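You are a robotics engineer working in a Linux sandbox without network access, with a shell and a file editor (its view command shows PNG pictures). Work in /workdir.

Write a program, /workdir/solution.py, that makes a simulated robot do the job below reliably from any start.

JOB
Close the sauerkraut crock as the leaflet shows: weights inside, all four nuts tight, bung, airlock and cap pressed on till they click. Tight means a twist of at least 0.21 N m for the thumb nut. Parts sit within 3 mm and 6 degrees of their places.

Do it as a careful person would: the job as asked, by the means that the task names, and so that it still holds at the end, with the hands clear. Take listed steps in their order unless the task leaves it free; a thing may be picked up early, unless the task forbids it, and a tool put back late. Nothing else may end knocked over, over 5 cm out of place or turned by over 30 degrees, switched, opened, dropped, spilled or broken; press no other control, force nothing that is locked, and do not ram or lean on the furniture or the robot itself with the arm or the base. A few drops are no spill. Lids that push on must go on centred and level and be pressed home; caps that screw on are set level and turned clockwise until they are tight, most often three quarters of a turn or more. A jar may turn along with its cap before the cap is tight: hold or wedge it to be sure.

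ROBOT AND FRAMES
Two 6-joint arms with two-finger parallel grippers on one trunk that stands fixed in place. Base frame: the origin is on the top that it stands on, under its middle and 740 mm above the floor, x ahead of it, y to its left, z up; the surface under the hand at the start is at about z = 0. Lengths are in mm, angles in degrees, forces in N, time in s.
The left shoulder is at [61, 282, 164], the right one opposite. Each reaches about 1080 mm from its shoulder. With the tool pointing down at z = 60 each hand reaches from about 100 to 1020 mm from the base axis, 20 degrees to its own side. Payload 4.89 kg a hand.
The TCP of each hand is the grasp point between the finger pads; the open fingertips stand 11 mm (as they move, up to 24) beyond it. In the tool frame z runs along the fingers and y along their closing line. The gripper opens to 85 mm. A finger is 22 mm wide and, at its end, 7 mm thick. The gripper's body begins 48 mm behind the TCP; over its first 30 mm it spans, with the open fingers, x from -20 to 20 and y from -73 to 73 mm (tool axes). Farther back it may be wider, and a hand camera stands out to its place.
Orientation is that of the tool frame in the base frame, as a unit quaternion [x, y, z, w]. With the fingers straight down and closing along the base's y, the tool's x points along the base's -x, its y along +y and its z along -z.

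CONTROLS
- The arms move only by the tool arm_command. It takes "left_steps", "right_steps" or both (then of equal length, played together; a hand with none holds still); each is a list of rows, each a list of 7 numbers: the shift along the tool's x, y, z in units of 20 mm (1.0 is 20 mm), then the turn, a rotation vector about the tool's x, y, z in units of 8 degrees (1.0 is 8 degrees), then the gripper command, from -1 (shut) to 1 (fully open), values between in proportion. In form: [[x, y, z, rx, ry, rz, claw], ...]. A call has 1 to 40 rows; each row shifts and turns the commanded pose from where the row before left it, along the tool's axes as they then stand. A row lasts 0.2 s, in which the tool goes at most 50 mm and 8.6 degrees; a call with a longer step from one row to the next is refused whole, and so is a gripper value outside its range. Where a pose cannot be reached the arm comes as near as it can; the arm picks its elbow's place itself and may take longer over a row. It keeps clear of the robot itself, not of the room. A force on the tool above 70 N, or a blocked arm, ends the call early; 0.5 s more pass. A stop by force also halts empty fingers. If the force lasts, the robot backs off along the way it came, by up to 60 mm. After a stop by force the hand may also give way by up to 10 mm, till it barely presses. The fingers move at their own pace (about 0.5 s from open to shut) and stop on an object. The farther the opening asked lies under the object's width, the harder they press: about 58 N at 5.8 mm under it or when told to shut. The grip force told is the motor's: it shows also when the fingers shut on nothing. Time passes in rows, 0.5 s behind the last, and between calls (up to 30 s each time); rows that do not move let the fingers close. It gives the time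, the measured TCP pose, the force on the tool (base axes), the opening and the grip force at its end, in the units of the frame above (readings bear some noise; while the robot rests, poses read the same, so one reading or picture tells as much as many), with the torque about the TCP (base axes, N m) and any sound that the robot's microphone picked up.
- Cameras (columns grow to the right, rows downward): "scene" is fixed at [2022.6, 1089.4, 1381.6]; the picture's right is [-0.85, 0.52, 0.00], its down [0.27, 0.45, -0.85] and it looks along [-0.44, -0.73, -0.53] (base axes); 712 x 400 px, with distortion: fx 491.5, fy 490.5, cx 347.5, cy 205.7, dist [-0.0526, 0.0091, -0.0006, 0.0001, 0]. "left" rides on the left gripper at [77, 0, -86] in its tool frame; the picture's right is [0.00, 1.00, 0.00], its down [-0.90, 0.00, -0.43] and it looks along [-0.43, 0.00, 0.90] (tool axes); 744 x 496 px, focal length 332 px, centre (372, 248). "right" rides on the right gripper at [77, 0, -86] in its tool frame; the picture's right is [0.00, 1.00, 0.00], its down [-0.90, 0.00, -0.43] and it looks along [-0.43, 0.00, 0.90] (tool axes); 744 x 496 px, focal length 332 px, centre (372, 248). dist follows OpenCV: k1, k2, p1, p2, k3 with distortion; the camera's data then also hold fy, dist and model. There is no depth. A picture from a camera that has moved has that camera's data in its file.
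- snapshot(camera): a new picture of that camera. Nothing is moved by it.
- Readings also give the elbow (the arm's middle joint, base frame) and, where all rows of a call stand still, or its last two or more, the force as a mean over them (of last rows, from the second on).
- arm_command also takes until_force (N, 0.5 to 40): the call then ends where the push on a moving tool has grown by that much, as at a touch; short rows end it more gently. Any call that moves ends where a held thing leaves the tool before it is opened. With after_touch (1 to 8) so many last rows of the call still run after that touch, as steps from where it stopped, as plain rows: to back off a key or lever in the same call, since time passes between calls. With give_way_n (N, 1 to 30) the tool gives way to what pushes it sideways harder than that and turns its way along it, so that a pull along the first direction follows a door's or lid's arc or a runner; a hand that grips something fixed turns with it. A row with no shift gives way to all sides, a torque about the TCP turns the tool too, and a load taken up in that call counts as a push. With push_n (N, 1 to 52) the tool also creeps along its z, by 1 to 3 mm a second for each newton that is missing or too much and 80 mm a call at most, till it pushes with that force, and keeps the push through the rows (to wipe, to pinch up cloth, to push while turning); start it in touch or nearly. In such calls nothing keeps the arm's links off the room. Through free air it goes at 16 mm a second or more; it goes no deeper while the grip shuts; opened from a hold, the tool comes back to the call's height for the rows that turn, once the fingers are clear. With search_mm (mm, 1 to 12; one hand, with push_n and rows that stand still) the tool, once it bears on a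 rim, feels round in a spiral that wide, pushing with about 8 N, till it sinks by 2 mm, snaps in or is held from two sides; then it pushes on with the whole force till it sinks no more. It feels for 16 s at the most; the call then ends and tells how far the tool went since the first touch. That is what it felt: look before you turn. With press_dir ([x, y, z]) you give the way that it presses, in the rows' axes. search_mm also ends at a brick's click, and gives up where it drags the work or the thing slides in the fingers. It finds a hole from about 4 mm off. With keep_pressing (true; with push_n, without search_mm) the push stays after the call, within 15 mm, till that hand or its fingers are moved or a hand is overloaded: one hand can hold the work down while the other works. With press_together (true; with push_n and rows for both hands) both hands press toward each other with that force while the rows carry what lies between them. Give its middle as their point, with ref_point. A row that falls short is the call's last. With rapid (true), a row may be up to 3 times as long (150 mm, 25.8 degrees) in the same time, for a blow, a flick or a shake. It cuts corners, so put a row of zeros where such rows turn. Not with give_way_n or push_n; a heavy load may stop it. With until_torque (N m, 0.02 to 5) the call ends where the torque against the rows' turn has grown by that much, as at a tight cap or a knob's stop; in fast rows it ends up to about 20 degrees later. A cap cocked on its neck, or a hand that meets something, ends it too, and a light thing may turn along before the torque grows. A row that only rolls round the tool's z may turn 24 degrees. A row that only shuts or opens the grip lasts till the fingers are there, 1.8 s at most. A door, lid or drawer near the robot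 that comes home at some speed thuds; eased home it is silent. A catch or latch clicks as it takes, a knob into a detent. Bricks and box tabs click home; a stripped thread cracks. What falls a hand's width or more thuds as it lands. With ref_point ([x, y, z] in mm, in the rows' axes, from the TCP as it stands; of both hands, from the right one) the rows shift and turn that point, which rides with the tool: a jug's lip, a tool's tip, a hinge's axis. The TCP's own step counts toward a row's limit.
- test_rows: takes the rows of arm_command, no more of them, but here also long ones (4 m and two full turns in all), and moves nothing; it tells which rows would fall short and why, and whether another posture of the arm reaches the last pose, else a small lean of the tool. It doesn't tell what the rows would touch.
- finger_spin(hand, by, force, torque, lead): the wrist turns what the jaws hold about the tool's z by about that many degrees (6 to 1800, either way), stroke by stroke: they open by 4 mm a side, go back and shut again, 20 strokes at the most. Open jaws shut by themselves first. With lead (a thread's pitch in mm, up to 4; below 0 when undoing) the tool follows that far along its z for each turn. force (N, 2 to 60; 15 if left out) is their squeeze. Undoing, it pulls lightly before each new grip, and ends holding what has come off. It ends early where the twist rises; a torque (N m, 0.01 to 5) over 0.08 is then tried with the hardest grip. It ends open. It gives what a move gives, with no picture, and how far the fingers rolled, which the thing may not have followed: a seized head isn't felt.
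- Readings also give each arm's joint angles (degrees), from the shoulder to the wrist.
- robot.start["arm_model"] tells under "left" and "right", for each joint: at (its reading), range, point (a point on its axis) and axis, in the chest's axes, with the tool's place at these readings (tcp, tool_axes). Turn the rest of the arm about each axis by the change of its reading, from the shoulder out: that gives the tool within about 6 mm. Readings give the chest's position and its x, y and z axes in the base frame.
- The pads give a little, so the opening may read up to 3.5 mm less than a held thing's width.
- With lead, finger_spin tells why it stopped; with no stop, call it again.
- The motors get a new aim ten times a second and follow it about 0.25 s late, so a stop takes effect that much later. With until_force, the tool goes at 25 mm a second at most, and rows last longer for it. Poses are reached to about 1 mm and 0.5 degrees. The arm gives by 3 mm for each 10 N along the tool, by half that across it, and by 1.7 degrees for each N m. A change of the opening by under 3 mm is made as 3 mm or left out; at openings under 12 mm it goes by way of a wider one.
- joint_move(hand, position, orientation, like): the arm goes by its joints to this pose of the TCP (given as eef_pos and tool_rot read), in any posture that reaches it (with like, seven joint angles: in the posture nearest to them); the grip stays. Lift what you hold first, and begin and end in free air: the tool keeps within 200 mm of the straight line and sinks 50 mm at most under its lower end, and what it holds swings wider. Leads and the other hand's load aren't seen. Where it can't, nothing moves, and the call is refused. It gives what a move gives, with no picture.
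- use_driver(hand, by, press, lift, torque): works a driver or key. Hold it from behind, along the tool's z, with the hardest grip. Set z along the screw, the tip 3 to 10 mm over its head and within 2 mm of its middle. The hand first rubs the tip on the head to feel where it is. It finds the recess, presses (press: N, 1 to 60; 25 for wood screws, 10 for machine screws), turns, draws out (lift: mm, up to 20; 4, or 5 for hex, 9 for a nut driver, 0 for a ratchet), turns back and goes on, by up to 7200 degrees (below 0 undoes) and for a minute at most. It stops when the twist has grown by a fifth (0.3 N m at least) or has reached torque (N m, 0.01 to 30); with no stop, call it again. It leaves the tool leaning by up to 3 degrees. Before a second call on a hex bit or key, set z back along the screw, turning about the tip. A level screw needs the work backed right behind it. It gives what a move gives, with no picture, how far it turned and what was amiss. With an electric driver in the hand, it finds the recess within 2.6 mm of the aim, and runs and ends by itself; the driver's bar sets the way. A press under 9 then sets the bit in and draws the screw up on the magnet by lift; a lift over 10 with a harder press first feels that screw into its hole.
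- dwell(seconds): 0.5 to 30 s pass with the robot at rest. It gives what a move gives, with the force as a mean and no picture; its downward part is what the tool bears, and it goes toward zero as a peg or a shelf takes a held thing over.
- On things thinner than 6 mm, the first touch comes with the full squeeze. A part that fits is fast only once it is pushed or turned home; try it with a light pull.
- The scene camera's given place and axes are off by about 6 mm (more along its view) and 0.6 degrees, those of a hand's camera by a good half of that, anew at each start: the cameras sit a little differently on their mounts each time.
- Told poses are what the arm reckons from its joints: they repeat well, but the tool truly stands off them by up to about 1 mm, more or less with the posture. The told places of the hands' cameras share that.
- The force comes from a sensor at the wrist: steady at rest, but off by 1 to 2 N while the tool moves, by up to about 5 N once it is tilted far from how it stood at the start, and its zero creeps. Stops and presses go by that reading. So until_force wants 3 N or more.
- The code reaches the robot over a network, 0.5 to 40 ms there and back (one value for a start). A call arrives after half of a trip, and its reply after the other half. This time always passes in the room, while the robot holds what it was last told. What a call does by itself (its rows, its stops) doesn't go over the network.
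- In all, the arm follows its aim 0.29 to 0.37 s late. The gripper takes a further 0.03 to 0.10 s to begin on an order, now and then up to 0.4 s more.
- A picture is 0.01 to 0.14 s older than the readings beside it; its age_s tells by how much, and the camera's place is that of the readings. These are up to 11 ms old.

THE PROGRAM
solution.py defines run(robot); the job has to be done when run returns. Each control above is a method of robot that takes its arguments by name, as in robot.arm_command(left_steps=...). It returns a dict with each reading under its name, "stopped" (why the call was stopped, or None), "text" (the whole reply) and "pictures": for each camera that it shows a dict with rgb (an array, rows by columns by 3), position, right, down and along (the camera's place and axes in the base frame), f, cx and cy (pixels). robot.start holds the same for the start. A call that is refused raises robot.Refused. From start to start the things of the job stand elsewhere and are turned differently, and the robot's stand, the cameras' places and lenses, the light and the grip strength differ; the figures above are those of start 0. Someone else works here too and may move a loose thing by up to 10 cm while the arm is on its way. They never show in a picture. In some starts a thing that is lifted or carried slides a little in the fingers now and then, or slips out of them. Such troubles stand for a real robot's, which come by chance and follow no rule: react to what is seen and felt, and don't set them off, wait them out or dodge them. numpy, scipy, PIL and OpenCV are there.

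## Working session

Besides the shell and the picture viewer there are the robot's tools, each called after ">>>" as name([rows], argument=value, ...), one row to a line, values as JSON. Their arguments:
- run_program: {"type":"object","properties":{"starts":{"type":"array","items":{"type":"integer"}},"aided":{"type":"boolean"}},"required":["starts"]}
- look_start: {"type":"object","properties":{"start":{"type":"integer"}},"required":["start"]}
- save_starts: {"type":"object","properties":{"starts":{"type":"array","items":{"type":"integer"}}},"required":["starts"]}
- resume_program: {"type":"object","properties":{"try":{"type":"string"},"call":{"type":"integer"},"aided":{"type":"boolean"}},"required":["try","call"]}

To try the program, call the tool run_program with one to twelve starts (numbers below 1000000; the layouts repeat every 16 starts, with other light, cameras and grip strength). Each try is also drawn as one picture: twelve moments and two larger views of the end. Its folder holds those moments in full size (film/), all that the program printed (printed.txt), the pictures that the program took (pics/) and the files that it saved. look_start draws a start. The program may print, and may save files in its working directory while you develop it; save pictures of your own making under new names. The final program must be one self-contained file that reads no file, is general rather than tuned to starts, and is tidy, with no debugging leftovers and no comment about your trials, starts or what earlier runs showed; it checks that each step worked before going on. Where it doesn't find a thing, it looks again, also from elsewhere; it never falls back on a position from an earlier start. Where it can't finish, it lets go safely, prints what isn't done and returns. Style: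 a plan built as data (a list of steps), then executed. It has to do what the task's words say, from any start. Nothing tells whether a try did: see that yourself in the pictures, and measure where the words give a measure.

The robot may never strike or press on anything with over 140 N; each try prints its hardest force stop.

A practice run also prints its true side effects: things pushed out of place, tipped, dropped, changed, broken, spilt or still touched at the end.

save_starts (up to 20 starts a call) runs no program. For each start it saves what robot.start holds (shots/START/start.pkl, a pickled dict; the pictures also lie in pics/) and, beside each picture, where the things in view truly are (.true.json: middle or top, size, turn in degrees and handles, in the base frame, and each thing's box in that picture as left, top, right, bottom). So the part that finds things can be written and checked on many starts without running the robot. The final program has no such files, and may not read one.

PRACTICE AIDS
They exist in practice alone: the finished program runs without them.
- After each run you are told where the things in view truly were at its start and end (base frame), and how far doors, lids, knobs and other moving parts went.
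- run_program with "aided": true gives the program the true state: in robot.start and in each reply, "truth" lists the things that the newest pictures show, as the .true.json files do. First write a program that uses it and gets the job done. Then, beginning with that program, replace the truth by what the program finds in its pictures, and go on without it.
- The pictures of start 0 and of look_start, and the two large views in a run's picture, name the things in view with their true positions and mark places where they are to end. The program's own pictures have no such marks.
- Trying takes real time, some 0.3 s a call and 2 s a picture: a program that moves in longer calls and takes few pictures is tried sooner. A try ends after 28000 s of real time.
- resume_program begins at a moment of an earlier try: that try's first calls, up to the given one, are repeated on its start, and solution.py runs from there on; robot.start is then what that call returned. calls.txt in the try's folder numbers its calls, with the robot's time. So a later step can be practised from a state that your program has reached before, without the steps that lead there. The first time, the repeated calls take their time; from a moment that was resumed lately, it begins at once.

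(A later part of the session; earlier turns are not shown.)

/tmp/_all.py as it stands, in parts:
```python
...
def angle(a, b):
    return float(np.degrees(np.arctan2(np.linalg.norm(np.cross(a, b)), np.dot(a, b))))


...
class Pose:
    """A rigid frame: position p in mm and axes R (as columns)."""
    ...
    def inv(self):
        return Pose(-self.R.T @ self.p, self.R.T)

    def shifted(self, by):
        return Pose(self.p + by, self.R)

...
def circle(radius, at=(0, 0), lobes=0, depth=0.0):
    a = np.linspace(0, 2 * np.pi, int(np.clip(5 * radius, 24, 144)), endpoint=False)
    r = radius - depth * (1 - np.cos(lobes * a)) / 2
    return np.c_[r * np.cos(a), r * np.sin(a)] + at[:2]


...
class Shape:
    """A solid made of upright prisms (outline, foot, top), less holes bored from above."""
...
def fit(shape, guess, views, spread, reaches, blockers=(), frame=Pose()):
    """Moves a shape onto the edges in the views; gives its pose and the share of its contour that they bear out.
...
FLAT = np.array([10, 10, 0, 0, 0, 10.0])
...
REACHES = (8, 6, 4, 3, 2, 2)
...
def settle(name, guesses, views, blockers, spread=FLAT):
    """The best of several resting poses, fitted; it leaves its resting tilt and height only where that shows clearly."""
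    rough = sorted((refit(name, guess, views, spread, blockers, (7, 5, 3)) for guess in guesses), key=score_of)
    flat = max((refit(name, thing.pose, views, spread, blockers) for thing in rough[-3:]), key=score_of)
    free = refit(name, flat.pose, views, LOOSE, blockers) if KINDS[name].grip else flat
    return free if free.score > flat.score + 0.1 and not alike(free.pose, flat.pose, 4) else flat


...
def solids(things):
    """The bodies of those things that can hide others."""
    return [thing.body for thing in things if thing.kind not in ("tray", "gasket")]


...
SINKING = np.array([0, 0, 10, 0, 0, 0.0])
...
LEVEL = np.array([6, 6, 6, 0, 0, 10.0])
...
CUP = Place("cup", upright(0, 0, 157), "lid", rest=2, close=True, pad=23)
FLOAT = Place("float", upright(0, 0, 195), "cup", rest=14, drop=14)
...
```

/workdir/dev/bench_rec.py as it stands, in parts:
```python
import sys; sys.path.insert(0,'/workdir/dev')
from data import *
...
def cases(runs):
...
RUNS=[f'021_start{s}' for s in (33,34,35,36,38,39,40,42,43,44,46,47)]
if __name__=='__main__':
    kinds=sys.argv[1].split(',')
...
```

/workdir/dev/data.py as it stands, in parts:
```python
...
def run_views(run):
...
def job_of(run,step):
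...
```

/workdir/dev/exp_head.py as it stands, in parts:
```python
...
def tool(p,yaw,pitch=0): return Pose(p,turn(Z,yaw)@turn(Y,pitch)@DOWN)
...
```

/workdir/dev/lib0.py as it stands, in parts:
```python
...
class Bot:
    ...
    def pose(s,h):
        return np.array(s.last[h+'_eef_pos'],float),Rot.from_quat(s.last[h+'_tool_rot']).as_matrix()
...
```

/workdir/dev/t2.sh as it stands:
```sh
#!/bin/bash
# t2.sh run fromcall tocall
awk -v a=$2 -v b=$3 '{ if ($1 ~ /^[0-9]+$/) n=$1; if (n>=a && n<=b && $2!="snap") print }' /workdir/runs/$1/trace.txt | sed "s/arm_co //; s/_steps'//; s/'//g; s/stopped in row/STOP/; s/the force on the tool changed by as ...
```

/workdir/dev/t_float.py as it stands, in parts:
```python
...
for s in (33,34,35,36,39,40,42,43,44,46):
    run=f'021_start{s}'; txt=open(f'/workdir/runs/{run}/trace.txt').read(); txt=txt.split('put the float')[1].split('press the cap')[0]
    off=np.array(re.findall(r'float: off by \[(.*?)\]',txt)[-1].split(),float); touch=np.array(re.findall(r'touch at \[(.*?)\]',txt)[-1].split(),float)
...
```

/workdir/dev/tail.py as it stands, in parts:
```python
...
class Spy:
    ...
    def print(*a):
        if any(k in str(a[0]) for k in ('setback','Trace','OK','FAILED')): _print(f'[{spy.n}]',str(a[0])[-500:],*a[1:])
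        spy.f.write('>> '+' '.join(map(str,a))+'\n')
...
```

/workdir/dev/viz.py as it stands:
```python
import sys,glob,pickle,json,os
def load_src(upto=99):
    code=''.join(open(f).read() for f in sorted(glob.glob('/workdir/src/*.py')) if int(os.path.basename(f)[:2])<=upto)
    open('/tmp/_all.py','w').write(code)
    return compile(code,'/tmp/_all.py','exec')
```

View /tmp/m1.png

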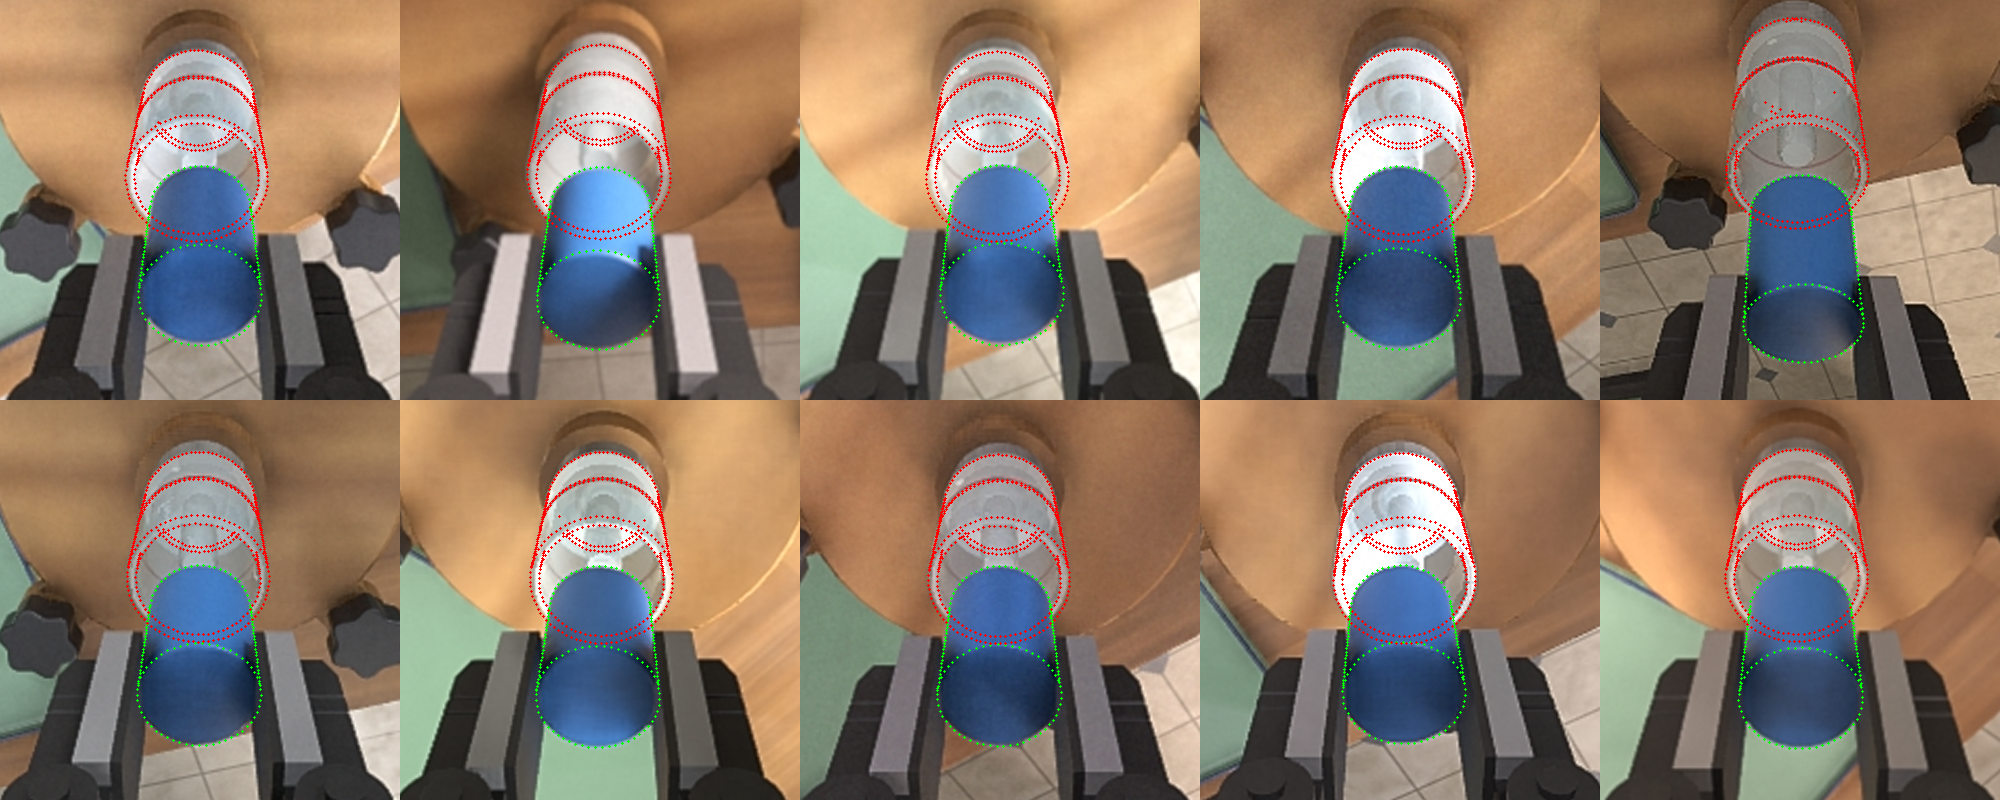

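```bash
cd /workdir; cat > dev/t_bias.py <<'E'
import sys; sys.path.insert(0,'/workdir/dev')
from bench_rec import *
R={}
for run,step,kind,sn,T,l in cases(RUNS):
    if kind in('gasket',) or kind=='nut' and step>7: continue
    job=job_of(run,step); V=run_views(run); keys=sorted(V); nxt=keys[keys.index(sn[1])+1]
    views=[V[n]() for n in sn]; g=V[nxt]()
    if g.width>50 or angle(g.tool.axis,-Z)>3: continue
    parts=[t for t in job.others if t.kind==kind]
    if not parts: continue
    part=min(parts,key=lambda t:np.linalg.norm(t.middle-views[1].tool(70*Z))); known=[t for t in job.stack+job.others if t is not part]
    seen=settle(kind,[part.pose],views,solids(known))
    if seen.score<0.4 or seen.pose.tilt>5: continue
    p1,s1=fit(part.shape,seen.pose,[g],FLAT,REACHES)
    p2,s2=fit(part.shape,seen.pose,[g],np.array([10,10,10,0,0,10.]),REACHES)
    p3,s3=fit(part.shape,seen.pose,[*views,g],np.array([10,10,10,0,0,10.]),REACHES)
    Rt=g.tool.R.T
    R.setdefault(kind,[]).append([(Rt@(p1.p-seen.pose.p))[0],(Rt@(p2.p-seen.pose.p))[0],p2.p[2]-seen.pose.p[2],(Rt@(p3.p-seen.pose.p))[0],p3.p[2]-seen.pose.p[2],s1,s2])
np.set_printoptions(precision=2)
for k,v in R.items(): print(k,len(v),np.mean(v,0),np.std(v,0))
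E
export OMP_NUM_THREADS=1; python3 dev/t_bias.py
```

```text
Traceback (most recent call last):
  File "/workdir/dev/t_bias.py", line 6, in <module>
    job=job_of(run,step); V=run_views(run); keys=sorted(V); nxt=keys[keys.index(sn[1])+1]
                                                                ~~~~^^^^^^^^^^^^^^^^^^^^^
IndexError: list index out of range
```

```bash
cd /workdir; sed -i 's/nxt=keys\[keys.index(sn\[1\])+1\]/nxt=keys[min(keys.index(sn[1])+1,len(keys)-1)]/' dev/t_bias.py; export OMP_NUM_THREADS=1; python3 dev/t_bias.py
```

```text
weight 24 [-0.1  -0.26 -0.58 -0.28 -0.99  0.59  0.6 ] [0.54 0.61 0.61 0.43 1.12 0.05 0.05]
lid 12 [-0.13 -0.13  0.01 -0.05 -0.2   0.58  0.6 ] [0.34 0.29 0.34 0.09 0.25 0.03 0.03]
nut 21 [-0.19 -0.59 -0.48  0.03  0.22  0.63  0.65] [0.49 0.56 1.18 0.44 1.2  0.05 0.06]
bung 11 [-0.49 -2.57 -3.26  0.12  0.46  0.46  0.56] [0.35 0.73 1.21 0.17 0.48 0.06 0.06]
cup 1 [ 0.65  1.01  0.83 -0.92 -2.62  0.48  0.5 ] [0. 0. 0. 0. 0. 0. 0.]
cap 9 [-0.16 -0.43 -0.37 -0.03  0.09  0.75  0.76] [0.34 0.49 0.31 0.1  0.42 0.04 0.04]
float 17 [-0.2  -1.08 -1.46 -0.21 -0.32  0.65  0.7 ] [0.31 0.21 0.52 0.3  0.9  0.06 0.04]
```

```bash
cd /workdir; for s in 33 34 35 36 38 39 40 42 43 44 46; do echo "== $s" $(awk '/press the airlock cup/{f=1} /put the float/{f=0} f' runs/021_start$s/trace.txt | grep -E "cup: off|click" | tail -2 | cut -c4- | tr -s ' ' | tr '\n' ';' | cut -c1-200)  $(awk '/press the cap/{f=1} f' runs/021_start$s/trace.txt | grep -E "cap: off|click|touch at" | cut -c4- | sed 's/tilt.*turn 0.0//' | tr -s ' ' | tr '\n' ';' | cut -c1-200); done; dev/t2.sh 021_start34 505 560 150 | grep -v "^ *T \(thumb\|crock\|kraut\)" | head -70
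```

```text
== 33 cup: off by [ 0.3 0.2 -1.4], tilt 0.0, turn 0.0 (0.62); it clicked home; touch at [ 0.4 -0.6 -0.6]; cap: off by [ 0.3 -0.1 -0.3], (0.76); cap: off by [ 0.5 -0.3 -0.1], (0.76); it clicked home;
== 34 cup: off by [-0.3 -0.5 -0.3], tilt 0.0, turn 0.0 (0.50); it clicked home; touch at [ 0.9 -0.8 -0.7]; cap: off by [-0.3 0.4 1. ], (0.78); cap: off by [-3.1 1.1 1.2], (0.79); cap: off by [-0.4 1.1 0.6], (0.76); cap: off by [-0.3 1.4 0.1], (0.79); it clicked home;
== 35 cup: off by [ 0.2 -0.2 -1.4], tilt 0.0, turn 0.0 (0.55); it clicked home; touch at [ 0.3 -0.2 -0.2]; cap: off by [1.1 0.2 0.2], (0.73); cap: off by [ 0.9 -0.3 0.2], (0.77); it clicked home;
== 36 cup: off by [ 0. 0.2 -0.7], tilt 0.0, turn 0.0 (0.63); it clicked home; touch at [-0. -0.6 -0.6]; cap: off by [ 0.6 -0. 0.2], (0.76); cap: off by [ 0.3 -0.5 0.6], (0.75); it clicked home;
== 38 cup: off by [-0.1 -0.4 -0.4], tilt 0.0, turn 0.0 (0.59); it clicked home;
== 39 cup: off by [ 0. -0.2 0.4], tilt 0.0, turn 0.0 (0.61); it clicked home; touch at [ 0.1 0.7 -0.4]; cap: off by [-0.2 -0.5 0.9], (0.83); cap: off by [-0.4 -0.1 1.1], (0.82); it clicked home;
== 40 cup: off by [-0.2 -0.1 -0.6], tilt 0.0, turn 0.0 (0.58); it clicked home; touch at [ 0.5 -0.4 -0.4]; cap: off by [-0.5 -0.1 0.3], (0.82); cap: off by [-0.2 0. 1. ], (0.81); it clicked home;
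== 42 cup: off by [-0. -0.1 -0.1], tilt 0.0, turn 0.0 (0.65); it clicked home; touch at [ 0.9 -0.3 -0.8]; cap: off by [ 0. -0.2 0.9], (0.77); cap: off by [ 0.5 -0.2 1.3], (0.73); it clicked home;
== 43 cup: off by [ 0.1 0. -1.1], tilt 0.0, turn 0.0 (0.62); it clicked home; touch at [ 0.2 -0.4 0. ]; cap: off by [-0.5 -0.2 0.3], (0.83); cap: off by [0.1 0. 0.6], (0.76); it clicked home;
== 44 cup: off by [ 0.3 -0.2 -0.7], tilt 0.0, turn 0.0 (0.61); it clicked home; touch at [ 1. -0.2 -0.1]; cap: off by [ 0.3 -0.1 0.6], (0.84); cap: off by [ 0.5 -0.3 1.2], (0.84); it clicked home;
== 46 cup: off by [-0.2 -0.3 -0.2], tilt 0.0, turn 0.0 (0.58); it clicked home; touch at [ 0.7 -0.8 -0.4]; cap: off by [ 0. -0.3 0.5], (0.78); cap: off by [ 0.1 -0.6 0.9], (0.78); it clicked home;
505 {left: 4,uf: 20} p=[664.8,342.5,48.4] w=40.9 g=51.5 [0.4,0.7,0.0] 
      T airlock cap [664.0,343.0,29.0] yaw 88.0 tilt 0 z [23.0,35.0]
506 {left: 6} p=[664.9,343.1,98.3] w=40.9 g=51.3 [0.4,0.2,-0.9] 
      T airlock cap [664.0,343.0,79.0] yaw 88.0 tilt 0 z [73.0,85.0]
507 {left: 19} p=[529.9,-11.1,310.7] w=40.9 g=51.8 [0.6,0.6,0.3] 
      T airlock cap [529.0,-11.0,291.0] yaw 25.0 tilt 0 z [285.0,298.0]
509 {left: 3} p=[508.5,16.5,273.1] w=40.9 g=51.1 [0.4,-0.4,-0.1] 
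      T airlock cap [508.0,17.0,254.0] yaw 26.0 tilt 1 z [248.0,260.0]
>>   in hand [-0.  -0.   0.1 -0.  -0.   0. ] (0.74)
>>   track cup [ 0.3  0.1 -3.4] (0.55) 1
511 {left: 1} p=[508.6,16.1,273.1] w=40.9 g=51.7 [0.5,0.2,0.1] 
512 {left: 5,uf: 4} p=[509.4,15.5,258.8] w=40.9 g=51.7 [0.8,0.3,0.4] 
      T airlock cap [509.0,16.0,239.0] yaw 25.0 tilt 0 z [233.0,246.0]
513 {left: 7,uf: 4} p=[509.6,15.1,249.6] w=40.9 g=52.1 [0.6,0.5,1.1] STOP 7 (left hand): touch
      T airlock cap [509.0,16.0,230.0] yaw 25.0 tilt 0 z [224.0,237.0]
>>   touch at [ 0.9 -0.8 -0.7]
514 {left: 8,push_n: 10} p=[509.9,14.9,249.4] w=40.9 g=50.8 [0.0,0.6,11.2] 
>>   pushed to -0.9
515 {left: 1} p=[509.9,14.9,249.5] w=51.1 g=0.0 [1.1,0.1,0.1] 
516 {left: 6} p=[508.2,14.8,315.1] w=51.1 g=0.0 [1.0,-0.1,-0.1] 
517 {left: 7} p=[498.3,19.0,315.7] w=51.1 g=0.1 [0.9,0.1,0.0] 
518 {left: 1} p=[498.3,19.0,315.7] w=85.0 g=0.1 [1.0,0.2,-0.1] 
520 {left: 15} p=[511.5,27.1,315.1] w=85.0 g=0.1 [0.4,-0.1,-0.2] 
>>   track cup [ 0.7 -0.5 -2.4] (0.58) 1
>>   cap: off by [-0.3  0.4  1. ],tilt 5.2,turn 0.0 (0.78)
522 {left: 12} p=[509.6,14.8,305.9] w=85.0 g=0.0 [1.0,0.5,-0.3] 
524 {left: 1,uf: 8} p=[510.3,15.8,304.9] w=85.0 g=0.1 [0.3,-0.1,-0.2] 
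>>   track cup [ 3.3 -0.4  0.3] (0.56) 1
526 {left: 1} p=[513.0,14.7,304.6] w=85.0 g=0.1 [0.6,0.3,0.2] 
527 {left: 1} p=[512.9,14.7,304.7] w=16.4 g=0.1 [0.5,0.2,0.2] 
528 {left: 18,uf: 4} p=[512.8,14.2,260.8] w=16.4 g=0.1 [0.6,0.0,1.1] STOP 18 (left hand): touch
529 {left: 8,push_n: 20} p=[513.2,13.8,260.1] w=16.4 g=0.1 [-1.4,1.1,19.5] 
530 {left: 8,push_n: 28} p=[512.8,14.4,259.0] w=16.8 g=2.3 [-4.7,0.8,27.8] heard: snap
531 {left: 4} p=[513.0,15.4,317.1] w=16.4 g=0.0 [0.1,0.1,-0.5] 
532 {left: 5} p=[502.0,17.3,314.2] w=16.4 g=0.0 [0.8,0.8,0.1] 
533 {left: 1} p=[502.1,17.4,314.1] w=85.0 g=0.0 [0.6,0.4,0.5] 
535 {left: 15} p=[515.7,26.2,313.9] w=85.0 g=0.0 [0.6,-0.1,0.0] 
>>   track cup [-0.6 -0.5  0. ] (0.33) 1
>>   cap: off by [-3.1  1.1  1.2],tilt 5.1,turn 0.0 (0.79)
>>   setback: the cap is not home
537 {left: 1} p=[515.6,26.1,319.2] w=85.0 g=0.0 [0.3,0.3,0.1] 
538 {left: 16} p=[288.7,309.4,649.5] w=85.0 g=0.1 [1.2,0.0,0.1] 
539 {left: 10} p=[419.7,219.8,399.3] w=85.0 g=0.0 [2.3,-2.3,0.6] 
541 {left: 10} p=[549.8,220.7,410.0] w=85.0 g=0.0 [0.8,-0.6,-0.3] 
543 {left: 12} p=[289.8,309.9,649.5] w=85.0 g=0.1 [1.0,0.4,-0.3] 
544 {right: 10} p=[418.9,-219.1,400.0] w=85.0 g=0.1 [-0.9,-1.2,3.0] 
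546 {right: 10} p=[549.5,-219.4,410.0] w=85.0 g=0.0 [-0.4,-0.7,0.3] 
548 {right: 12} p=[289.7,-309.1,649.0] w=85.0 g=0.0 [0.4,0.3,0.9] 
>>   leaflet [203.7 -37.3  -0. ] 9.4 (0.66)
549 {left: 15} p=[395.5,-3.5,271.7] w=85.0 g=0.1 [0.2,1.1,0.0] 
551 {left: 12} p=[475.6,55.0,270.0] w=85.0 g=0.0 [-0.2,-0.3,-0.2] 
553 {left: 13} p=[558.7,121.5,272.5] w=85.0 g=0.1 [0.9,-0.4,-0.4] 
555 {left: 19} p=[289.6,310.2,648.9] w=85.0 g=0.1 [1.2,0.3,0.0] 
556 {right: 14} p=[409.5,-41.0,272.2] w=85.0 g=0.1 [-0.1,0.3,-0.3] 
558 {right: 12} p=[509.5,-34.5,270.9] w=85.0 g=0.0 [-0.2,0.2,0.7] 
560 {right: 12} p=[614.7,-33.4,273.4] w=85.0 g=0.1 [-0.7,-0.7,1.7] 
```

```bash
cd /workdir; grep "T airlock cap" runs/021_start34/trace.txt | tail -3; cat > dev/t_float2.py <<'E'
import sys; sys.path.insert(0,'/workdir/dev')
from data import *
import re,ast
C=[]
for s in (33,34,35,36,39,40,42,43,44,46):
    run=f'021_start{s}'; txt=open(f'/workdir/runs/{run}/trace.txt').read(); txt=txt.split('put the float')[1].split('press the cap')[0]
    V=run_views(run); keys=sorted(V); n=max(k for k,v in V.items() if v.held=='float'); i=keys.index(n)
    final=np.array(ast.literal_eval(re.findall(r"p=(\[.*?\]).*?\n(?: +T .*\n)*>>   touch at",txt)[-1]))
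    vs=[V[k]() for k in keys[i-4:i+3]]  # rec,rec,grip,aim,aim,insp,insp
    rec=np.array(re.findall(r'recognised \(array\(\[(.*?)\]',txt)[-1].split(','),float)
    C.append((s,vs,final,rec,job_of(run,14)))
def ev(R=11,H=31,dz=0,cupshape=None,zfree=0):
    F=Shape([(circle(R),0,H)]); out=[]; sc=[]
    for s,vs,final,rec,job in C:
        cup=job.fitted[CUP]; S=cupshape or cup.shape; cp=cup.pose.shifted(dz*Z); bl=[t.body for t in job.stack if t.kind not in('cup','float')]
        p,s1=fit(F,Pose(rec),[vs[2]],FLAT,REACHES); hold=p.inv()@vs[2].tool
        p,s2=fit(F,vs[4].tool@hold.inv(),[vs[4]],SINKING,(12,*REACHES)); hold=p.inv()@vs[4].tool
        for v in vs[3:5]: v.load=[(F,v.tool@hold.inv())]
        ca,s3=fit(S,cp,vs[3:5],FLAT+[0,0,zfree,0,0,0],REACHES,bl)
        pred=(Pose(final,vs[4].tool.R)@hold.inv())(H*Z)-ca.p
        fl=job.fitted[FLOAT].pose
        ci,s4=fit(S,cp,vs[5:],FLAT,REACHES,bl+[(F,fl)])
        fi,s5=fit(F,fl,vs[5:],LEVEL,REACHES,bl+[(S,ci)])
        r=vs[4].tool.R.T@np.r_[((fi.p-ci.p)-pred)[:2],0]
        out.append([*r[:2],fi.p[2]-195,ca.p[2]-cp.p[2]]); sc.append([s1,s2,s3,s4,s5])
    np.set_printoptions(precision=2)
    print(R,H,dz,zfree,'resid',np.mean(out,0),np.std(out,0),'scores',np.mean(sc,0),flush=True)
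if __name__=='__main__':
    ev(); ev(R=10.8); ev(R=10.8,H=31.5); ev(R=10.8,H=30.5); ev(dz=-0.7); ev(dz=0.7); ev(zfree=6); ev(R=10.8,dz=-0.7)
E
export OMP_NUM_THREADS=1; python3 dev/t_float2.py
```

```text
      T airlock cap [508.0, 17.0, 254.0] yaw 26.0 tilt 1 z [248.0, 260.0]
      T airlock cap [509.0, 16.0, 239.0] yaw 25.0 tilt 0 z [233.0, 246.0]
      T airlock cap [509.0, 16.0, 230.0] yaw 25.0 tilt 0 z [224.0, 237.0]
11 31 0 0 resid [ 0.96  0.04 -0.29 -0.  ] [0.46 0.44 0.53 0.  ] scores [0.67 0.68 0.53 0.62 0.81]
10.8 31 0 0 resid [ 0.79  0.02  0.07 -0.  ] [0.43 0.41 0.49 0.  ] scores [0.69 0.71 0.53 0.62 0.79]
10.8 31.5 0 0 resid [ 0.58  0.02 -0.43 -0.  ] [0.47 0.41 0.5  0.  ] scores [0.67 0.67 0.53 0.62 0.79]
10.8 30.5 0 0 resid [ 1.01  0.01  0.56 -0.  ] [0.47 0.38 0.49 0.  ] scores [0.67 0.7  0.53 0.62 0.79]
11 31 -0.7 0 resid [ 0.89  0.1  -0.29  0.  ] [0.53 0.43 0.52 0.  ] scores [0.67 0.68 0.53 0.63 0.79]
11 31 0.7 0 resid [ 1.06  0.01 -0.29 -0.  ] [0.43 0.44 0.52 0.  ] scores [0.67 0.68 0.53 0.59 0.83]
11 31 0 6 resid [ 0.93  0.02 -0.29  0.3 ] [0.54 0.46 0.53 1.17] scores [0.67 0.68 0.53 0.62 0.81]
10.8 31 -0.7 0 resid [0.72 0.08 0.07 0.  ] [0.5  0.4  0.48 0.  ] scores [0.69 0.71 0.53 0.63 0.77]
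```

```bash
cd /workdir; dev/t2.sh 021_start36 474 500 160; echo ...; dev/t2.sh 021_start36 534 545 160;  echo ...; dev/t2.sh 021_start36 585 597 160
```

```text
474 {left: 18} p=[562.0,200.7,216.1] w=85.2 g=0.1 [-1.2,0.5,-1.3] 
476 {left: 27,uf: 8} p=[562.7,201.1,82.6] w=85.2 g=0.0 [-1.3,0.0,-1.6] 
>>   recognised (array([537.2,314.9, 20.8]),90.00000090494306,0.6578841027758364)
478 {left: 1} p=[562.6,201.1,82.6] w=85.2 g=0.0 [-1.1,-0.1,-1.8] 
479 {left: 1} p=[562.6,201.1,82.6] w=43.5 g=0.0 [-0.9,0.1,-1.5] 
480 {left: 18,uf: 5} p=[551.6,250.1,32.7] w=43.5 g=0.0 [-1.6,-0.2,-1.1] 
481 {left: 1} p=[551.6,250.0,32.8] w=33.5 g=59.8 [-1.2,-0.1,-0.7] 
>>   gripped [ 0.2  0.   0.  -0.  -0.   0.1] (0.75)
483 {left: 4,uf: 20} p=[554.7,235.7,47.3] w=33.5 g=59.4 [-1.2,0.6,-1.9] 
      T airlock cup [549.0,263.0,35.0] yaw -167.0 tilt 90 z [16.0,55.0]
484 {left: 6} p=[561.1,202.3,82.6] w=33.5 g=59.8 [-1.0,0.9,-1.5] 
      T airlock cup [555.0,230.0,70.0] yaw -167.0 tilt 90 z [51.0,90.0]
485 {left: 22} p=[515.9,-46.5,321.7] w=33.5 g=59.7 [0.6,1.0,0.2] 
      T airlock cup [524.0,-55.0,294.0] yaw 142.0 tilt 0 z [256.0,331.0]
487 {left: 4} p=[500.0,-27.8,260.4] w=33.5 g=59.9 [1.7,-0.6,8.7] 
      T rubber bung [509.0,-36.0,176.0] yaw -155.0 tilt 62 z [153.0,199.0]
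      T airlock cup [509.0,-37.0,233.0] yaw 142.0 tilt 1 z [195.0,271.0]
>>   in hand [-0.1 -0.  -0.1  0.  -0.  -0. ] (0.60)
>>   track lid [ 1.9 -2.  -0.1] (0.52) 1
489 {left: 1} p=[501.6,-28.8,260.6] w=33.5 g=59.4 [-1.5,1.4,9.4] 
490 {left: 10,uf: 4} p=[501.6,-28.8,260.7] w=33.5 g=59.3 [0.1,1.2,2.7] STOP 3 (left hand): touch
>>   touch at [-1.3  1.3 36. ]
491 {left: 8,push_n: 10} p=[501.8,-28.9,260.5] w=33.5 g=59.4 [-1.2,1.8,9.8] 
      T rubber bung [509.0,-36.0,176.0] yaw -154.0 tilt 60 z [153.0,199.0]
>>   pushed to 35.8
492 {left: 8,push_n: 10,search_mm: 3} p=[499.5,-28.2,260.2] w=33.2 g=58.9 [3.3,1.2,9.4] the left tool went since the first touch: [-2.3,0.6,-0.1]
      T rubber bung [509.0,-37.0,176.0] yaw -137.0 tilt 48 z [154.0,198.0]
>>   searched to [-3.4  1.9 35.5]
>>   setback: the cup does not go to its place
493 {left: 17} p=[561.2,201.0,227.5] w=33.2 g=58.9 [-1.6,-0.3,-0.6] 
      T rubber bung [509.0,-37.0,175.0] yaw -136.0 tilt 50 z [153.0,198.0]
      T airlock cup [555.0,228.0,215.0] yaw -166.0 tilt 90 z [196.0,235.0]
494 {left: 30,uf: 5} p=[563.0,201.4,83.3] w=33.2 g=59.4 [-2.0,0.1,-1.1] 
      T airlock cup [557.0,229.0,71.0] yaw -166.0 tilt 90 z [52.0,91.0]
495 {left: 25,uf: 4} p=[551.9,248.1,32.9] w=33.2 g=59.1 [-1.7,0.7,-0.3] STOP 25 (left hand): touch
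      T airlock cup [546.0,275.0,21.0] yaw -167.0 tilt 90 z [1.0,41.0]
496 {left: 1} p=[551.8,247.2,32.9] w=44.0 g=0.1 [-1.7,0.1,-1.1] 
      T airlock cup [548.0,276.0,21.0] yaw -167.0 tilt 90 z [3.0,39.0]
497 {left: 6} p=[562.7,198.9,82.9] w=44.0 g=0.0 [-0.9,0.4,-1.5] 
498 {left: 1} p=[562.6,199.0,87.3] w=44.0 g=0.1 [-1.4,-0.5,-1.7] 
499 {left: 23} p=[289.2,309.5,649.5] w=44.0 g=0.0 [0.4,-0.8,-0.2] 
500 {left: 10} p=[419.6,219.2,400.2] w=44.0 g=0.1 [-0.3,0.1,-0.2] 
...
534 {left: 5,uf: 20} p=[556.7,234.5,47.3] w=34.0 g=59.4 [-1.5,0.3,-1.9] 
      T airlock cup [551.0,261.0,36.0] yaw -156.0 tilt 91 z [17.0,54.0]
535 {left: 6} p=[564.1,200.8,82.2] w=34.0 g=60.0 [-1.7,0.1,-1.9] 
536 {left: 22} p=[517.9,-46.8,321.1] w=34.0 g=59.8 [0.5,0.9,0.9] 
      T airlock cup [526.0,-55.0,294.0] yaw 136.0 tilt 0 z [256.0,332.0]
538 {left: 4} p=[500.5,-27.3,259.1] w=34.0 g=59.7 [0.9,-0.3,8.0] 
>>   in hand [-0.  0. -0.  0. -0. -0.] (0.61)
>>   track lid [ 1.6 -1.9 -0.2] (0.56) 1
540 {left: 1} p=[501.4,-27.9,259.0] w=34.0 g=59.5 [-1.5,3.6,7.9] 
541 {left: 10,uf: 4} p=[501.7,-28.0,259.2] w=34.0 g=59.2 [-0.9,0.8,3.1] STOP 3 (left hand): touch
>>   touch at [-0.9  1.8 35.2]
542 {left: 8,push_n: 10} p=[501.2,-28.0,258.3] w=34.0 g=60.1 [-0.5,2.2,8.9] 
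      T rubber bung [509.0,-37.0,175.0] yaw -139.0 tilt 46 z [153.0,197.0]
      T airlock cup [510.0,-36.0,231.0] yaw 136.0 tilt 0 z [194.0,269.0]
>>   pushed to 34.3
543 {left: 8,push_n: 10,search_mm: 3} p=[505.9,-28.3,253.0] w=34.0 g=59.7 [1.5,0.6,2.8] the left tool went since the first touch: [4.6,-0.4,-5.4] | STOP 8 (left
      T rubber bung [510.0,-38.0,175.0] yaw -136.0 tilt 36 z [154.0,196.0]
      T airlock cup [514.0,-37.0,226.0] yaw 136.0 tilt 1 z [188.0,264.0]
>>   searched to [ 3.3  1.5 29. ]
>>   setback: the cup does not go to its place
544 {left: 17} p=[565.2,200.1,231.8] w=34.0 g=59.4 [-1.5,-0.5,-2.0] 
      T airlock cup [559.0,227.0,220.0] yaw -157.0 tilt 91 z [202.0,238.0]
545 {left: 30,uf: 5} p=[564.5,200.3,82.8] w=34.0 g=59.2 [-1.3,0.0,-1.6] 
      T airlock cup [559.0,227.0,71.0] yaw -161.0 tilt 90 z [53.0,89.0]
...
585 {left: 5,uf: 20} p=[554.0,238.7,53.3] w=33.2 g=60.2 [-0.6,-0.5,-1.7] 
      T airlock cup [549.0,263.0,40.0] yaw -170.0 tilt 90 z [19.0,60.0]
586 {left: 6} p=[558.8,214.4,96.6] w=33.2 g=59.0 [-1.3,-0.7,-1.5] 
      T airlock cup [553.0,238.0,83.0] yaw -170.0 tilt 90 z [63.0,103.0]
587 {left: 22} p=[511.3,-38.9,324.5] w=33.2 g=59.5 [0.5,1.4,0.7] 
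      T airlock cup [521.0,-49.0,300.0] yaw 144.0 tilt 0 z [262.0,337.0]
589 {left: 4} p=[499.1,-26.5,254.3] w=33.2 g=59.3 [1.2,0.8,5.5] 
      T rubber bung [510.0,-38.0,175.0] yaw -136.0 tilt 34 z [154.0,195.0]
>>   in hand [-0.  0. -0. -0.  0.  0.] (0.58)
>>   track lid [ 1.9 -2.3 -0. ] (0.58) 1
591 {left: 1} p=[501.2,-28.3,253.5] w=33.2 g=59.6 [1.8,1.4,2.1] 
      T airlock cup [510.0,-38.0,229.0] yaw 144.0 tilt 1 z [191.0,267.0]
592 {left: 8,uf: 4} p=[501.2,-28.3,253.1] w=33.2 g=59.6 [1.5,1.5,2.0] STOP 2 (left hand): touch
>>   touch at [-1.   1.1 31.5]
593 {left: 8,push_n: 10} p=[501.6,-28.2,251.8] w=33.2 g=59.5 [3.5,1.8,7.8] 
      T rubber bung [510.0,-38.0,174.0] yaw -138.0 tilt 30 z [154.0,194.0]
      T airlock cup [511.0,-38.0,227.0] yaw 144.0 tilt 1 z [189.0,265.0]
>>   pushed to 30.2
594 {left: 8,push_n: 10,search_mm: 3} p=[501.4,-27.6,222.2] w=33.2 g=59.5 [1.2,1.3,3.3] the left tool went since the first touch: [-0.1,0.3,-29.5] | STOP 8 (lef
      T rubber bung [510.0,-38.0,167.0] yaw -144.0 tilt 1 z [155.0,179.0]
      T airlock cup [510.0,-38.0,197.0] yaw 144.0 tilt 2 z [159.0,236.0]
>>   searched to [-0.8  1.8  0.6]
595 {left: 1} p=[501.3,-27.5,221.7] w=44.0 g=0.1 [1.5,1.4,1.3] 
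      T airlock cup [509.0,-38.0,197.0] yaw 145.0 tilt 0 z [160.0,235.0]
596 {left: 6} p=[501.4,-28.0,292.0] w=44.0 g=0.0 [1.2,0.9,-0.4] 
597 {left: 13} p=[500.2,-37.0,289.9] w=44.0 g=0.1 [0.3,0.0,0.9] 
```

```bash
cd /workdir; dev/t2.sh 021_start33 642 652 140; echo ...; dev/t2.sh 021_start38 163 172 140; for s in 33 40; do grep -n -B3 "T kraut crock" runs/021_start$s/trace.txt | tail -n +4 | cut -c1-170 | head -24; done
```

```text
642 {left: 16} p=[548.1,349.1,269.2] w=85.2 g=0.1 [0.7,0.5,0.6] 
644 {left: 30,uf: 8} p=[548.3,349.4,121.9] w=85.2 g=0.0 [0.7,0.6,1.3] 
>>   recognised (array([547.8,349.1,  4. ]),5.055726172075719e-07,0.7569032618111959)
646 {left: 1} p=[548.1,348.1,121.1] w=85.2 g=0.0 [0.5,0.9,0.8] 
647 {left: 1} p=[547.4,348.6,121.0] w=32.4 g=0.0 [0.8,0.8,1.3] 
648 {left: 18,uf: 5} p=[547.6,348.8,51.2] w=32.4 g=0.0 [0.7,0.8,1.5] 
      T airlock float [561.0,292.0,20.0] yaw -3.0 tilt 0 z [4.0,35.0]
649 {left: 1} p=[547.6,348.8,51.2] w=0.0 g=46.5 [0.9,0.5,1.3] 
650 {left: 1} p=[547.6,348.8,51.2] w=32.0 g=0.2 [0.9,0.6,1.8] 
>>   setback: the fingers missed the float
651 {left: 1} p=[547.7,348.4,56.4] w=32.0 g=0.0 [0.9,0.8,0.3] 
652 {left: 23} p=[291.2,309.1,649.9] w=32.0 g=0.2 [1.3,0.8,1.1] 
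...
163 {right: 19} p=[652.8,-12.3,207.8] w=85.1 g=0.1 [0.5,-0.1,1.6] 
165 {right: 22,uf: 8} p=[653.7,-12.9,100.9] w=85.1 g=0.1 [0.9,0.2,0.7] 
>>   recognised (array([641.7,  7.5,  0. ]),1.0954318628640694e-06,0.8663696785276879)
167 {right: 1} p=[652.8,-12.7,101.8] w=85.1 g=0.1 [1.2,0.3,0.9] 
168 {right: 1} p=[653.2,-13.7,101.5] w=40.0 g=0.0 [1.2,0.8,1.5] 
169 {right: 18,uf: 5} p=[643.3,4.2,34.5] w=40.0 g=0.1 [1.1,0.2,1.5] 
      T thumb nut [654.0,-55.0,10.0] yaw -62.0 tilt 0 z [0.0,20.0]
170 {right: 1} p=[643.3,4.2,34.5] w=0.0 g=42.4 [0.8,0.4,1.2] 
171 {right: 1} p=[643.3,4.2,34.5] w=40.0 g=0.0 [0.9,0.3,1.0] 
>>   setback: the fingers missed the nut
172 {right: 1} p=[643.1,4.2,39.5] w=40.0 g=0.1 [1.0,0.8,1.0] 
277->>   pushed to 4.3
278-144 t=293.2 arm_co {'left_steps': 8, 'push_n': 10, 'search_mm': 3} p=[571.6, 149.1, 186.1] w=29.6 g=63.6 F=[3.6, 0.8, 0.6] the left tool went since the first touch: [
279:      T kraut crock [593.0, 68.0, 81.0] yaw 60.0 tilt 0 z [0.0, 161.0]
--
467-260 t=807.8 arm_co {'left_steps': 8, 'push_n': 10} p=[674.9, 89.4, 191.5] w=29.6 g=63.6 F=[-1.5, 1.6, 10.9] 
468->>   pushed to 4.1
469-261 t=815.5 arm_co {'left_steps': 8, 'push_n': 10, 'search_mm': 3} p=[675.1, 90.0, 186.8] w=29.6 g=64.0 F=[-3.9, -0.7, 1.3] the left tool went since the first touch: 
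470:      T kraut crock [593.0, 70.0, 81.0] yaw 59.0 tilt 0 z [0.0, 161.0]
399->>   pushed to 4.0
400-222 t=650.0 arm_co {'left_steps': 8, 'push_n': 10, 'search_mm': 3} p=[448.6, -93.1, 186.1] w=28.3 g=64.0 F=[-2.0, 3.4, 2.2] the left tool went since the first touch: 
401:      T kraut crock [521.0, -50.0, 81.0] yaw 76.0 tilt 0 z [0.0, 161.0]
```

```bash
cd /workdir; dev/t2.sh 021_start36 436 473 170
```

```text
436 {right: 1} p=[399.6,147.9,40.5] w=28.8 g=8.9 [0.4,0.9,1.3] 
>>   gripped [ 0.8  1.8 -0.   0.  -0.  -0.4] (0.30)
438 {right: 4,uf: 20} p=[395.7,141.5,57.9] w=28.8 g=8.2 [1.2,1.5,0.4] 
      T rubber bung [400.0,149.0,33.0] yaw -40.0 tilt 0 z [22.0,45.0]
439 {right: 5} p=[386.0,123.9,103.7] w=28.8 g=8.7 [0.8,1.5,0.4] 
      T rubber bung [391.0,132.0,79.0] yaw -40.0 tilt 0 z [67.0,90.0]
440 {right: 26} p=[535.4,-64.7,237.9] w=28.8 g=9.2 [-0.8,0.6,0.2] 
      T rubber bung [522.0,-50.0,220.0] yaw -141.0 tilt 68 z [198.0,242.0]
442 {right: 2} p=[516.9,-45.6,224.4] w=28.8 g=8.9 [-0.3,0.5,0.0] 
      T rubber bung [504.0,-31.0,206.0] yaw -142.0 tilt 68 z [184.0,228.0]
>>   in hand [ 2.4  0.  -2.4 -0.  -0.  -0. ] (0.31)
>>   track lid [ 0.8 -1.1 -0.1] (0.58) 1
444 {right: 1} p=[519.4,-46.7,224.4] w=28.8 g=9.2 [-1.0,0.7,0.8] 
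      T rubber bung [506.0,-32.0,207.0] yaw -142.0 tilt 68 z [185.0,228.0]
445 {right: 8,uf: 4} p=[518.9,-48.4,200.9] w=31.2 g=18.6 [-0.8,0.7,0.7] 
      T rubber bung [506.0,-34.0,183.0] yaw -141.0 tilt 68 z [161.0,205.0]
446 {right: 7,uf: 4} p=[518.8,-48.6,197.1] w=31.2 g=17.8 [-0.2,0.2,0.7] STOP 5 (right hand): touch
      T rubber bung [506.0,-34.0,180.0] yaw -142.0 tilt 69 z [158.0,202.0]
>>   touch at [ 0.1 -1.   3.6]
447 {right: 8,push_n: 10} p=[520.3,-49.0,195.2] w=30.8 g=17.5 [1.7,-3.7,9.5] 
      T rubber bung [507.0,-35.0,178.0] yaw -142.0 tilt 72 z [156.0,200.0]
>>   pushed to 1.7
448 {right: 1} p=[520.6,-49.2,195.1] w=42.5 g=0.0 [-0.3,0.5,-0.1] 
      T rubber bung [508.0,-36.0,178.0] yaw -140.0 tilt 76 z [156.0,199.0]
449 {right: 6} p=[518.4,-47.8,261.8] w=42.5 g=0.1 [-0.7,0.5,-0.3] 
450 {right: 16} p=[499.9,-41.4,255.3] w=42.5 g=0.0 [1.1,0.9,0.4] 
451 {right: 1} p=[499.9,-41.4,255.3] w=85.2 g=0.0 [0.7,0.9,0.6] 
453 {right: 15} p=[512.7,-50.1,255.0] w=85.2 g=0.0 [0.7,0.9,0.5] 
>>   track lid [-0.7  1.4  0.1] (0.55) 1
>>   bung: off by [0.4 0.5 2.9],tilt 0.0,turn 0.0 (0.34)
455 {right: 12} p=[510.8,-37.4,248.6] w=85.2 g=0.0 [0.9,0.8,0.6] 
457 {right: 1,uf: 8} p=[509.6,-37.2,248.6] w=85.2 g=0.1 [1.3,0.8,0.9] 
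>>   track lid [ 0.1  0.  -0. ] (0.59) 1
459 {right: 1} p=[509.3,-38.2,249.7] w=85.2 g=0.1 [0.9,1.1,0.5] 
460 {right: 1} p=[509.3,-38.2,249.6] w=12.0 g=0.1 [0.7,0.8,0.7] 
461 {right: 18,uf: 4} p=[509.5,-38.2,215.8] w=12.0 g=0.1 [0.7,0.7,0.5] STOP 14 (right hand): touch
462 {right: 8,push_n: 20} p=[510.0,-37.6,212.4] w=12.8 g=3.3 [0.0,-1.6,20.0] 
463 {right: 8,push_n: 28} p=[510.0,-37.2,211.6] w=13.2 g=4.8 [-1.4,0.5,28.7] 
464 {right: 8,push_n: 36} p=[510.1,-36.5,210.9] w=13.5 g=5.6 [-3.6,2.0,35.5] 
      T rubber bung [509.0,-35.0,177.0] yaw -152.0 tilt 68 z [155.0,199.0]
465 {right: 8,push_n: 43} p=[510.4,-36.5,209.8] w=13.5 g=6.0 [-1.8,1.4,41.3] 
      T rubber bung [509.0,-36.0,177.0] yaw -154.0 tilt 64 z [154.0,199.0]
466 {right: 8,push_n: 50} p=[510.2,-36.0,208.3] w=14.8 g=11.6 [-3.0,1.7,48.4] 
      T rubber bung [509.0,-36.0,176.0] yaw -157.0 tilt 58 z [153.0,199.0]
467 {right: 4} p=[509.6,-39.1,250.3] w=12.0 g=0.1 [1.0,0.9,0.1] STOP 4 (right hand): the held thing left the tool
468 {right: 5} p=[498.8,-39.6,252.5] w=12.0 g=0.0 [1.4,1.2,-0.2] 
469 {right: 1} p=[498.7,-39.5,252.3] w=84.8 g=0.2 [1.2,0.8,0.1] 
471 {right: 15} p=[513.0,-49.2,252.9] w=84.8 g=0.1 [0.5,0.6,0.1] 
>>   track lid [-0.3 -0.1 -0. ] (0.57) 1
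>>   bung: off by [2.2 1.  1. ],tilt 0.0,turn 0.0 (0.34)
>>   no click was heard,but it is home after 50 N
==== step 12 at call 472
>> press the airlock cup into the bung
>>   costs [10.8]
473 {right: 16} p=[291.0,-308.4,651.2] w=84.8 g=0.0 [0.5,0.8,0.4] 
```

```bash
cd /workdir; python3 - <<'E'
import re,glob,numpy as np,collections
D=collections.defaultdict(list)
for f in sorted(glob.glob('runs/02[01]_*/trace.txt')):
    t=open(f).read(); s=f.split('/')[1][4:]
    kind=None
    for l in t.split('\n'):
        m=re.match(r'==== step (\d+)',l)
        if m: kind={2:'weight',3:'weight',4:'gasket',5:'lid',6:'nut',7:'nut',8:'nut',9:'nut',10:'nut',11:'bung',12:'cup',13:'float',14:'cap'}.get(int(m[1]))
        m=re.match(r'>>   (\w+): off by \[(.*?)\], tilt (\S+), turn (\S+) \((.*?)\)',l)
        if m:
            o=np.array(m[2].split(),float)
            if np.abs(o).max()<20: D['inspect '+m[1]].append(float(m[5])); D['xy '+m[1]].append(np.hypot(*o[:2])); D['z '+m[1]].append(o[2])
        m=re.match(r'>>   (gripped|in hand|track \w+) .*\((.*?)\)',l)
        if m: D[m[1]+' '+(kind or '')*(m[1][0]!='t')].append(float(m[2]))
        m=re.match(r'>>   (pushed to) (\S+)',l)
        if m: D['pushed '+kind].append(float(m[2]))
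        if 'no click' in l: print(s,kind,l)
for k,v in sorted(D.items()): v=np.sort(v); print(f'{k:16}',len(v),np.round(v[:5],2).tolist(),'med %.2f'%np.median(v),np.round(v[-3:],2).tolist())
E
grep -h "snap" runs/021*/trace.txt | grep -v "^[0-9]* snap" | sed "s/.*arm_co //; s/p=.*heard/ heard/" | sort | uniq -c
```

```text
start36 bung >>   no click was heard, but it is home after 50 N
gripped bung     18 [0.19, 0.3, 0.32, 0.33, 0.33] med 0.46 [0.52, 0.54, 0.61]
gripped cap      10 [0.68, 0.7, 0.72, 0.72, 0.74] med 0.74 [0.76, 0.77, 0.83]
gripped cup      13 [0.42, 0.51, 0.52, 0.56, 0.62] med 0.63 [0.73, 0.75, 0.79]
gripped float    19 [0.57, 0.57, 0.59, 0.6, 0.61] med 0.64 [0.74, 0.76, 0.77]
gripped gasket   12 [0.59, 0.59, 0.62, 0.62, 0.63] med 0.63 [0.64, 0.66, 0.67]
gripped lid      12 [0.52, 0.54, 0.56, 0.57, 0.57] med 0.58 [0.61, 0.61, 0.62]
gripped nut      48 [0.47, 0.52, 0.53, 0.56, 0.56] med 0.65 [0.76, 0.76, 0.78]
gripped weight   24 [0.47, 0.51, 0.52, 0.53, 0.54] med 0.59 [0.65, 0.66, 0.69]
in hand bung     16 [0.14, 0.25, 0.26, 0.27, 0.31] med 0.45 [0.52, 0.53, 0.56]
in hand cap      10 [0.64, 0.67, 0.69, 0.69, 0.7] med 0.70 [0.74, 0.75, 0.78]
in hand cup      13 [0.41, 0.55, 0.55, 0.58, 0.6] med 0.61 [0.67, 0.69, 0.74]
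in hand float    10 [0.6, 0.63, 0.64, 0.65, 0.66] med 0.68 [0.71, 0.75, 0.76]
in hand gasket   12 [0.55, 0.55, 0.56, 0.56, 0.58] med 0.61 [0.65, 0.67, 0.72]
in hand lid      12 [0.47, 0.52, 0.54, 0.54, 0.55] med 0.56 [0.6, 0.6, 0.61]
in hand nut      48 [0.54, 0.57, 0.59, 0.6, 0.64] med 0.73 [0.81, 0.81, 0.88]
in hand weight   24 [0.52, 0.53, 0.53, 0.53, 0.53] med 0.59 [0.66, 0.67, 0.68]
inspect bung     24 [0.34, 0.34, 0.66, 0.69, 0.74] med 0.81 [0.87, 0.88, 0.88]
inspect cap      22 [0.73, 0.73, 0.75, 0.76, 0.76] med 0.78 [0.83, 0.84, 0.84]
inspect cup      22 [0.5, 0.52, 0.55, 0.56, 0.57] med 0.61 [0.62, 0.63, 0.65]
inspect float    10 [0.7, 0.78, 0.81, 0.82, 0.82] med 0.82 [0.83, 0.84, 0.86]
inspect gasket   12 [0.57, 0.59, 0.61, 0.61, 0.64] med 0.66 [0.73, 0.74, 0.76]
inspect lid      12 [0.49, 0.56, 0.57, 0.57, 0.58] med 0.59 [0.61, 0.63, 0.64]
inspect nut      96 [0.65, 0.65, 0.66, 0.67, 0.67] med 0.77 [0.84, 0.85, 0.86]
inspect weight   24 [0.46, 0.46, 0.51, 0.51, 0.53] med 0.59 [0.67, 0.67, 0.71]
pushed bung      12 [-2.4, -2.2, -2.0, -2.0, -1.7] med -1.60 [-1.1, -1.1, 1.7]
pushed cap       10 [-1.0, -0.9, -0.8, -0.7, -0.6] med -0.55 [-0.4, -0.4, -0.2]
pushed cup       13 [-1.9, -1.9, -1.4, -1.0, -1.0] med 4.80 [30.2, 34.3, 35.8]
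pushed float     10 [-1.8, -1.3, -0.8, -0.7, -0.3] med -0.30 [-0.2, -0.2, -0.1]
pushed gasket    12 [-0.2, -0.1, -0.0, 0.2, 0.3] med 0.60 [0.9, 2.1, 2.4]
pushed lid       12 [-0.5, -0.3, 0.1, 0.1, 0.2] med 0.25 [0.4, 0.7, 0.8]
pushed nut       48 [-1.2, -1.2, -1.1, -1.0, -0.9] med -0.50 [5.0, 5.5, 6.2]
pushed weight    24 [-2.3, -2.0, -1.5, -1.3, -1.1] med -0.35 [0.1, 0.3, 0.5]
track crock      186 [0.53, 0.54, 0.54, 0.54, 0.55] med 0.66 [0.77, 0.77, 0.77]
track cup        62 [0.33, 0.44, 0.45, 0.48, 0.51] med 0.60 [0.74, 0.76, 0.78]
track lid        382 [0.43, 0.43, 0.43, 0.43, 0.44] med 0.56 [0.68, 0.68, 0.69]
xy bung          24 [0.0, 0.1, 0.1, 0.1, 0.14] med 0.27 [0.57, 0.64, 2.42]
xy cap           22 [0.1, 0.2, 0.2, 0.3, 0.32] med 0.54 [1.17, 1.43, 3.29]
xy cup           22 [0.1, 0.1, 0.14, 0.2, 0.2] med 0.36 [0.61, 0.61, 0.85]
xy float         10 [0.1, 0.63, 0.92, 1.03, 1.04] med 1.13 [1.33, 1.7, 2.62]
xy gasket        12 [0.1, 0.14, 0.36, 0.42, 0.5] med 0.84 [1.08, 1.35, 1.52]
xy lid           12 [0.1, 0.54, 0.57, 0.63, 0.72] med 0.77 [1.0, 1.06, 1.17]
xy nut           96 [0.1, 0.1, 0.14, 0.22, 0.28] med 0.67 [1.43, 1.56, 1.72]
xy weight        24 [0.3, 0.32, 0.67, 0.71, 0.71] med 1.00 [1.77, 1.97, 1.99]
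z bung           24 [-1.2, -1.0, -1.0, -0.7, -0.6] med 0.15 [1.1, 1.2, 2.9]
z cap            22 [-0.3, -0.1, 0.1, 0.2, 0.2] med 0.60 [1.2, 1.2, 1.3]
z cup            22 [-2.4, -2.2, -2.1, -1.5, -1.4] med -0.80 [-0.2, -0.1, 0.4]
z float          10 [-1.4, -0.9, -0.7, -0.3, -0.3] med -0.20 [0.0, 0.3, 0.5]
z gasket         12 [-0.8, -0.7, -0.6, -0.5, -0.3] med -0.15 [0.3, 0.3, 0.4]
z lid            12 [-0.9, -0.5, -0.3, -0.2, -0.1] med -0.05 [0.7, 0.7, 0.8]
z nut            96 [-1.7, -1.5, -1.5, -1.4, -1.4] med -0.70 [0.3, 0.4, 0.7]
z weight         24 [-1.4, -1.0, -0.9, -0.4, -0.1] med 0.45 [1.0, 1.1, 1.2]
      8 {'left_steps': 8, 'push_n': 20}  heard: snap
     12 {'left_steps': 8, 'push_n': 28}  heard: snap
      4 {'left_steps': 8, 'push_n': 36}  heard: snap
      1 {'left_steps': 8, 'push_n': 36}  heard: snap, snap
      3 {'left_steps': 8, 'push_n': 43}  heard: snap
      1 {'right_steps': 8, 'push_n': 20}  heard: snap
      2 {'right_steps': 8, 'push_n': 36}  heard: snap
      1 {'right_steps': 8, 'push_n': 43}  heard: snap
```

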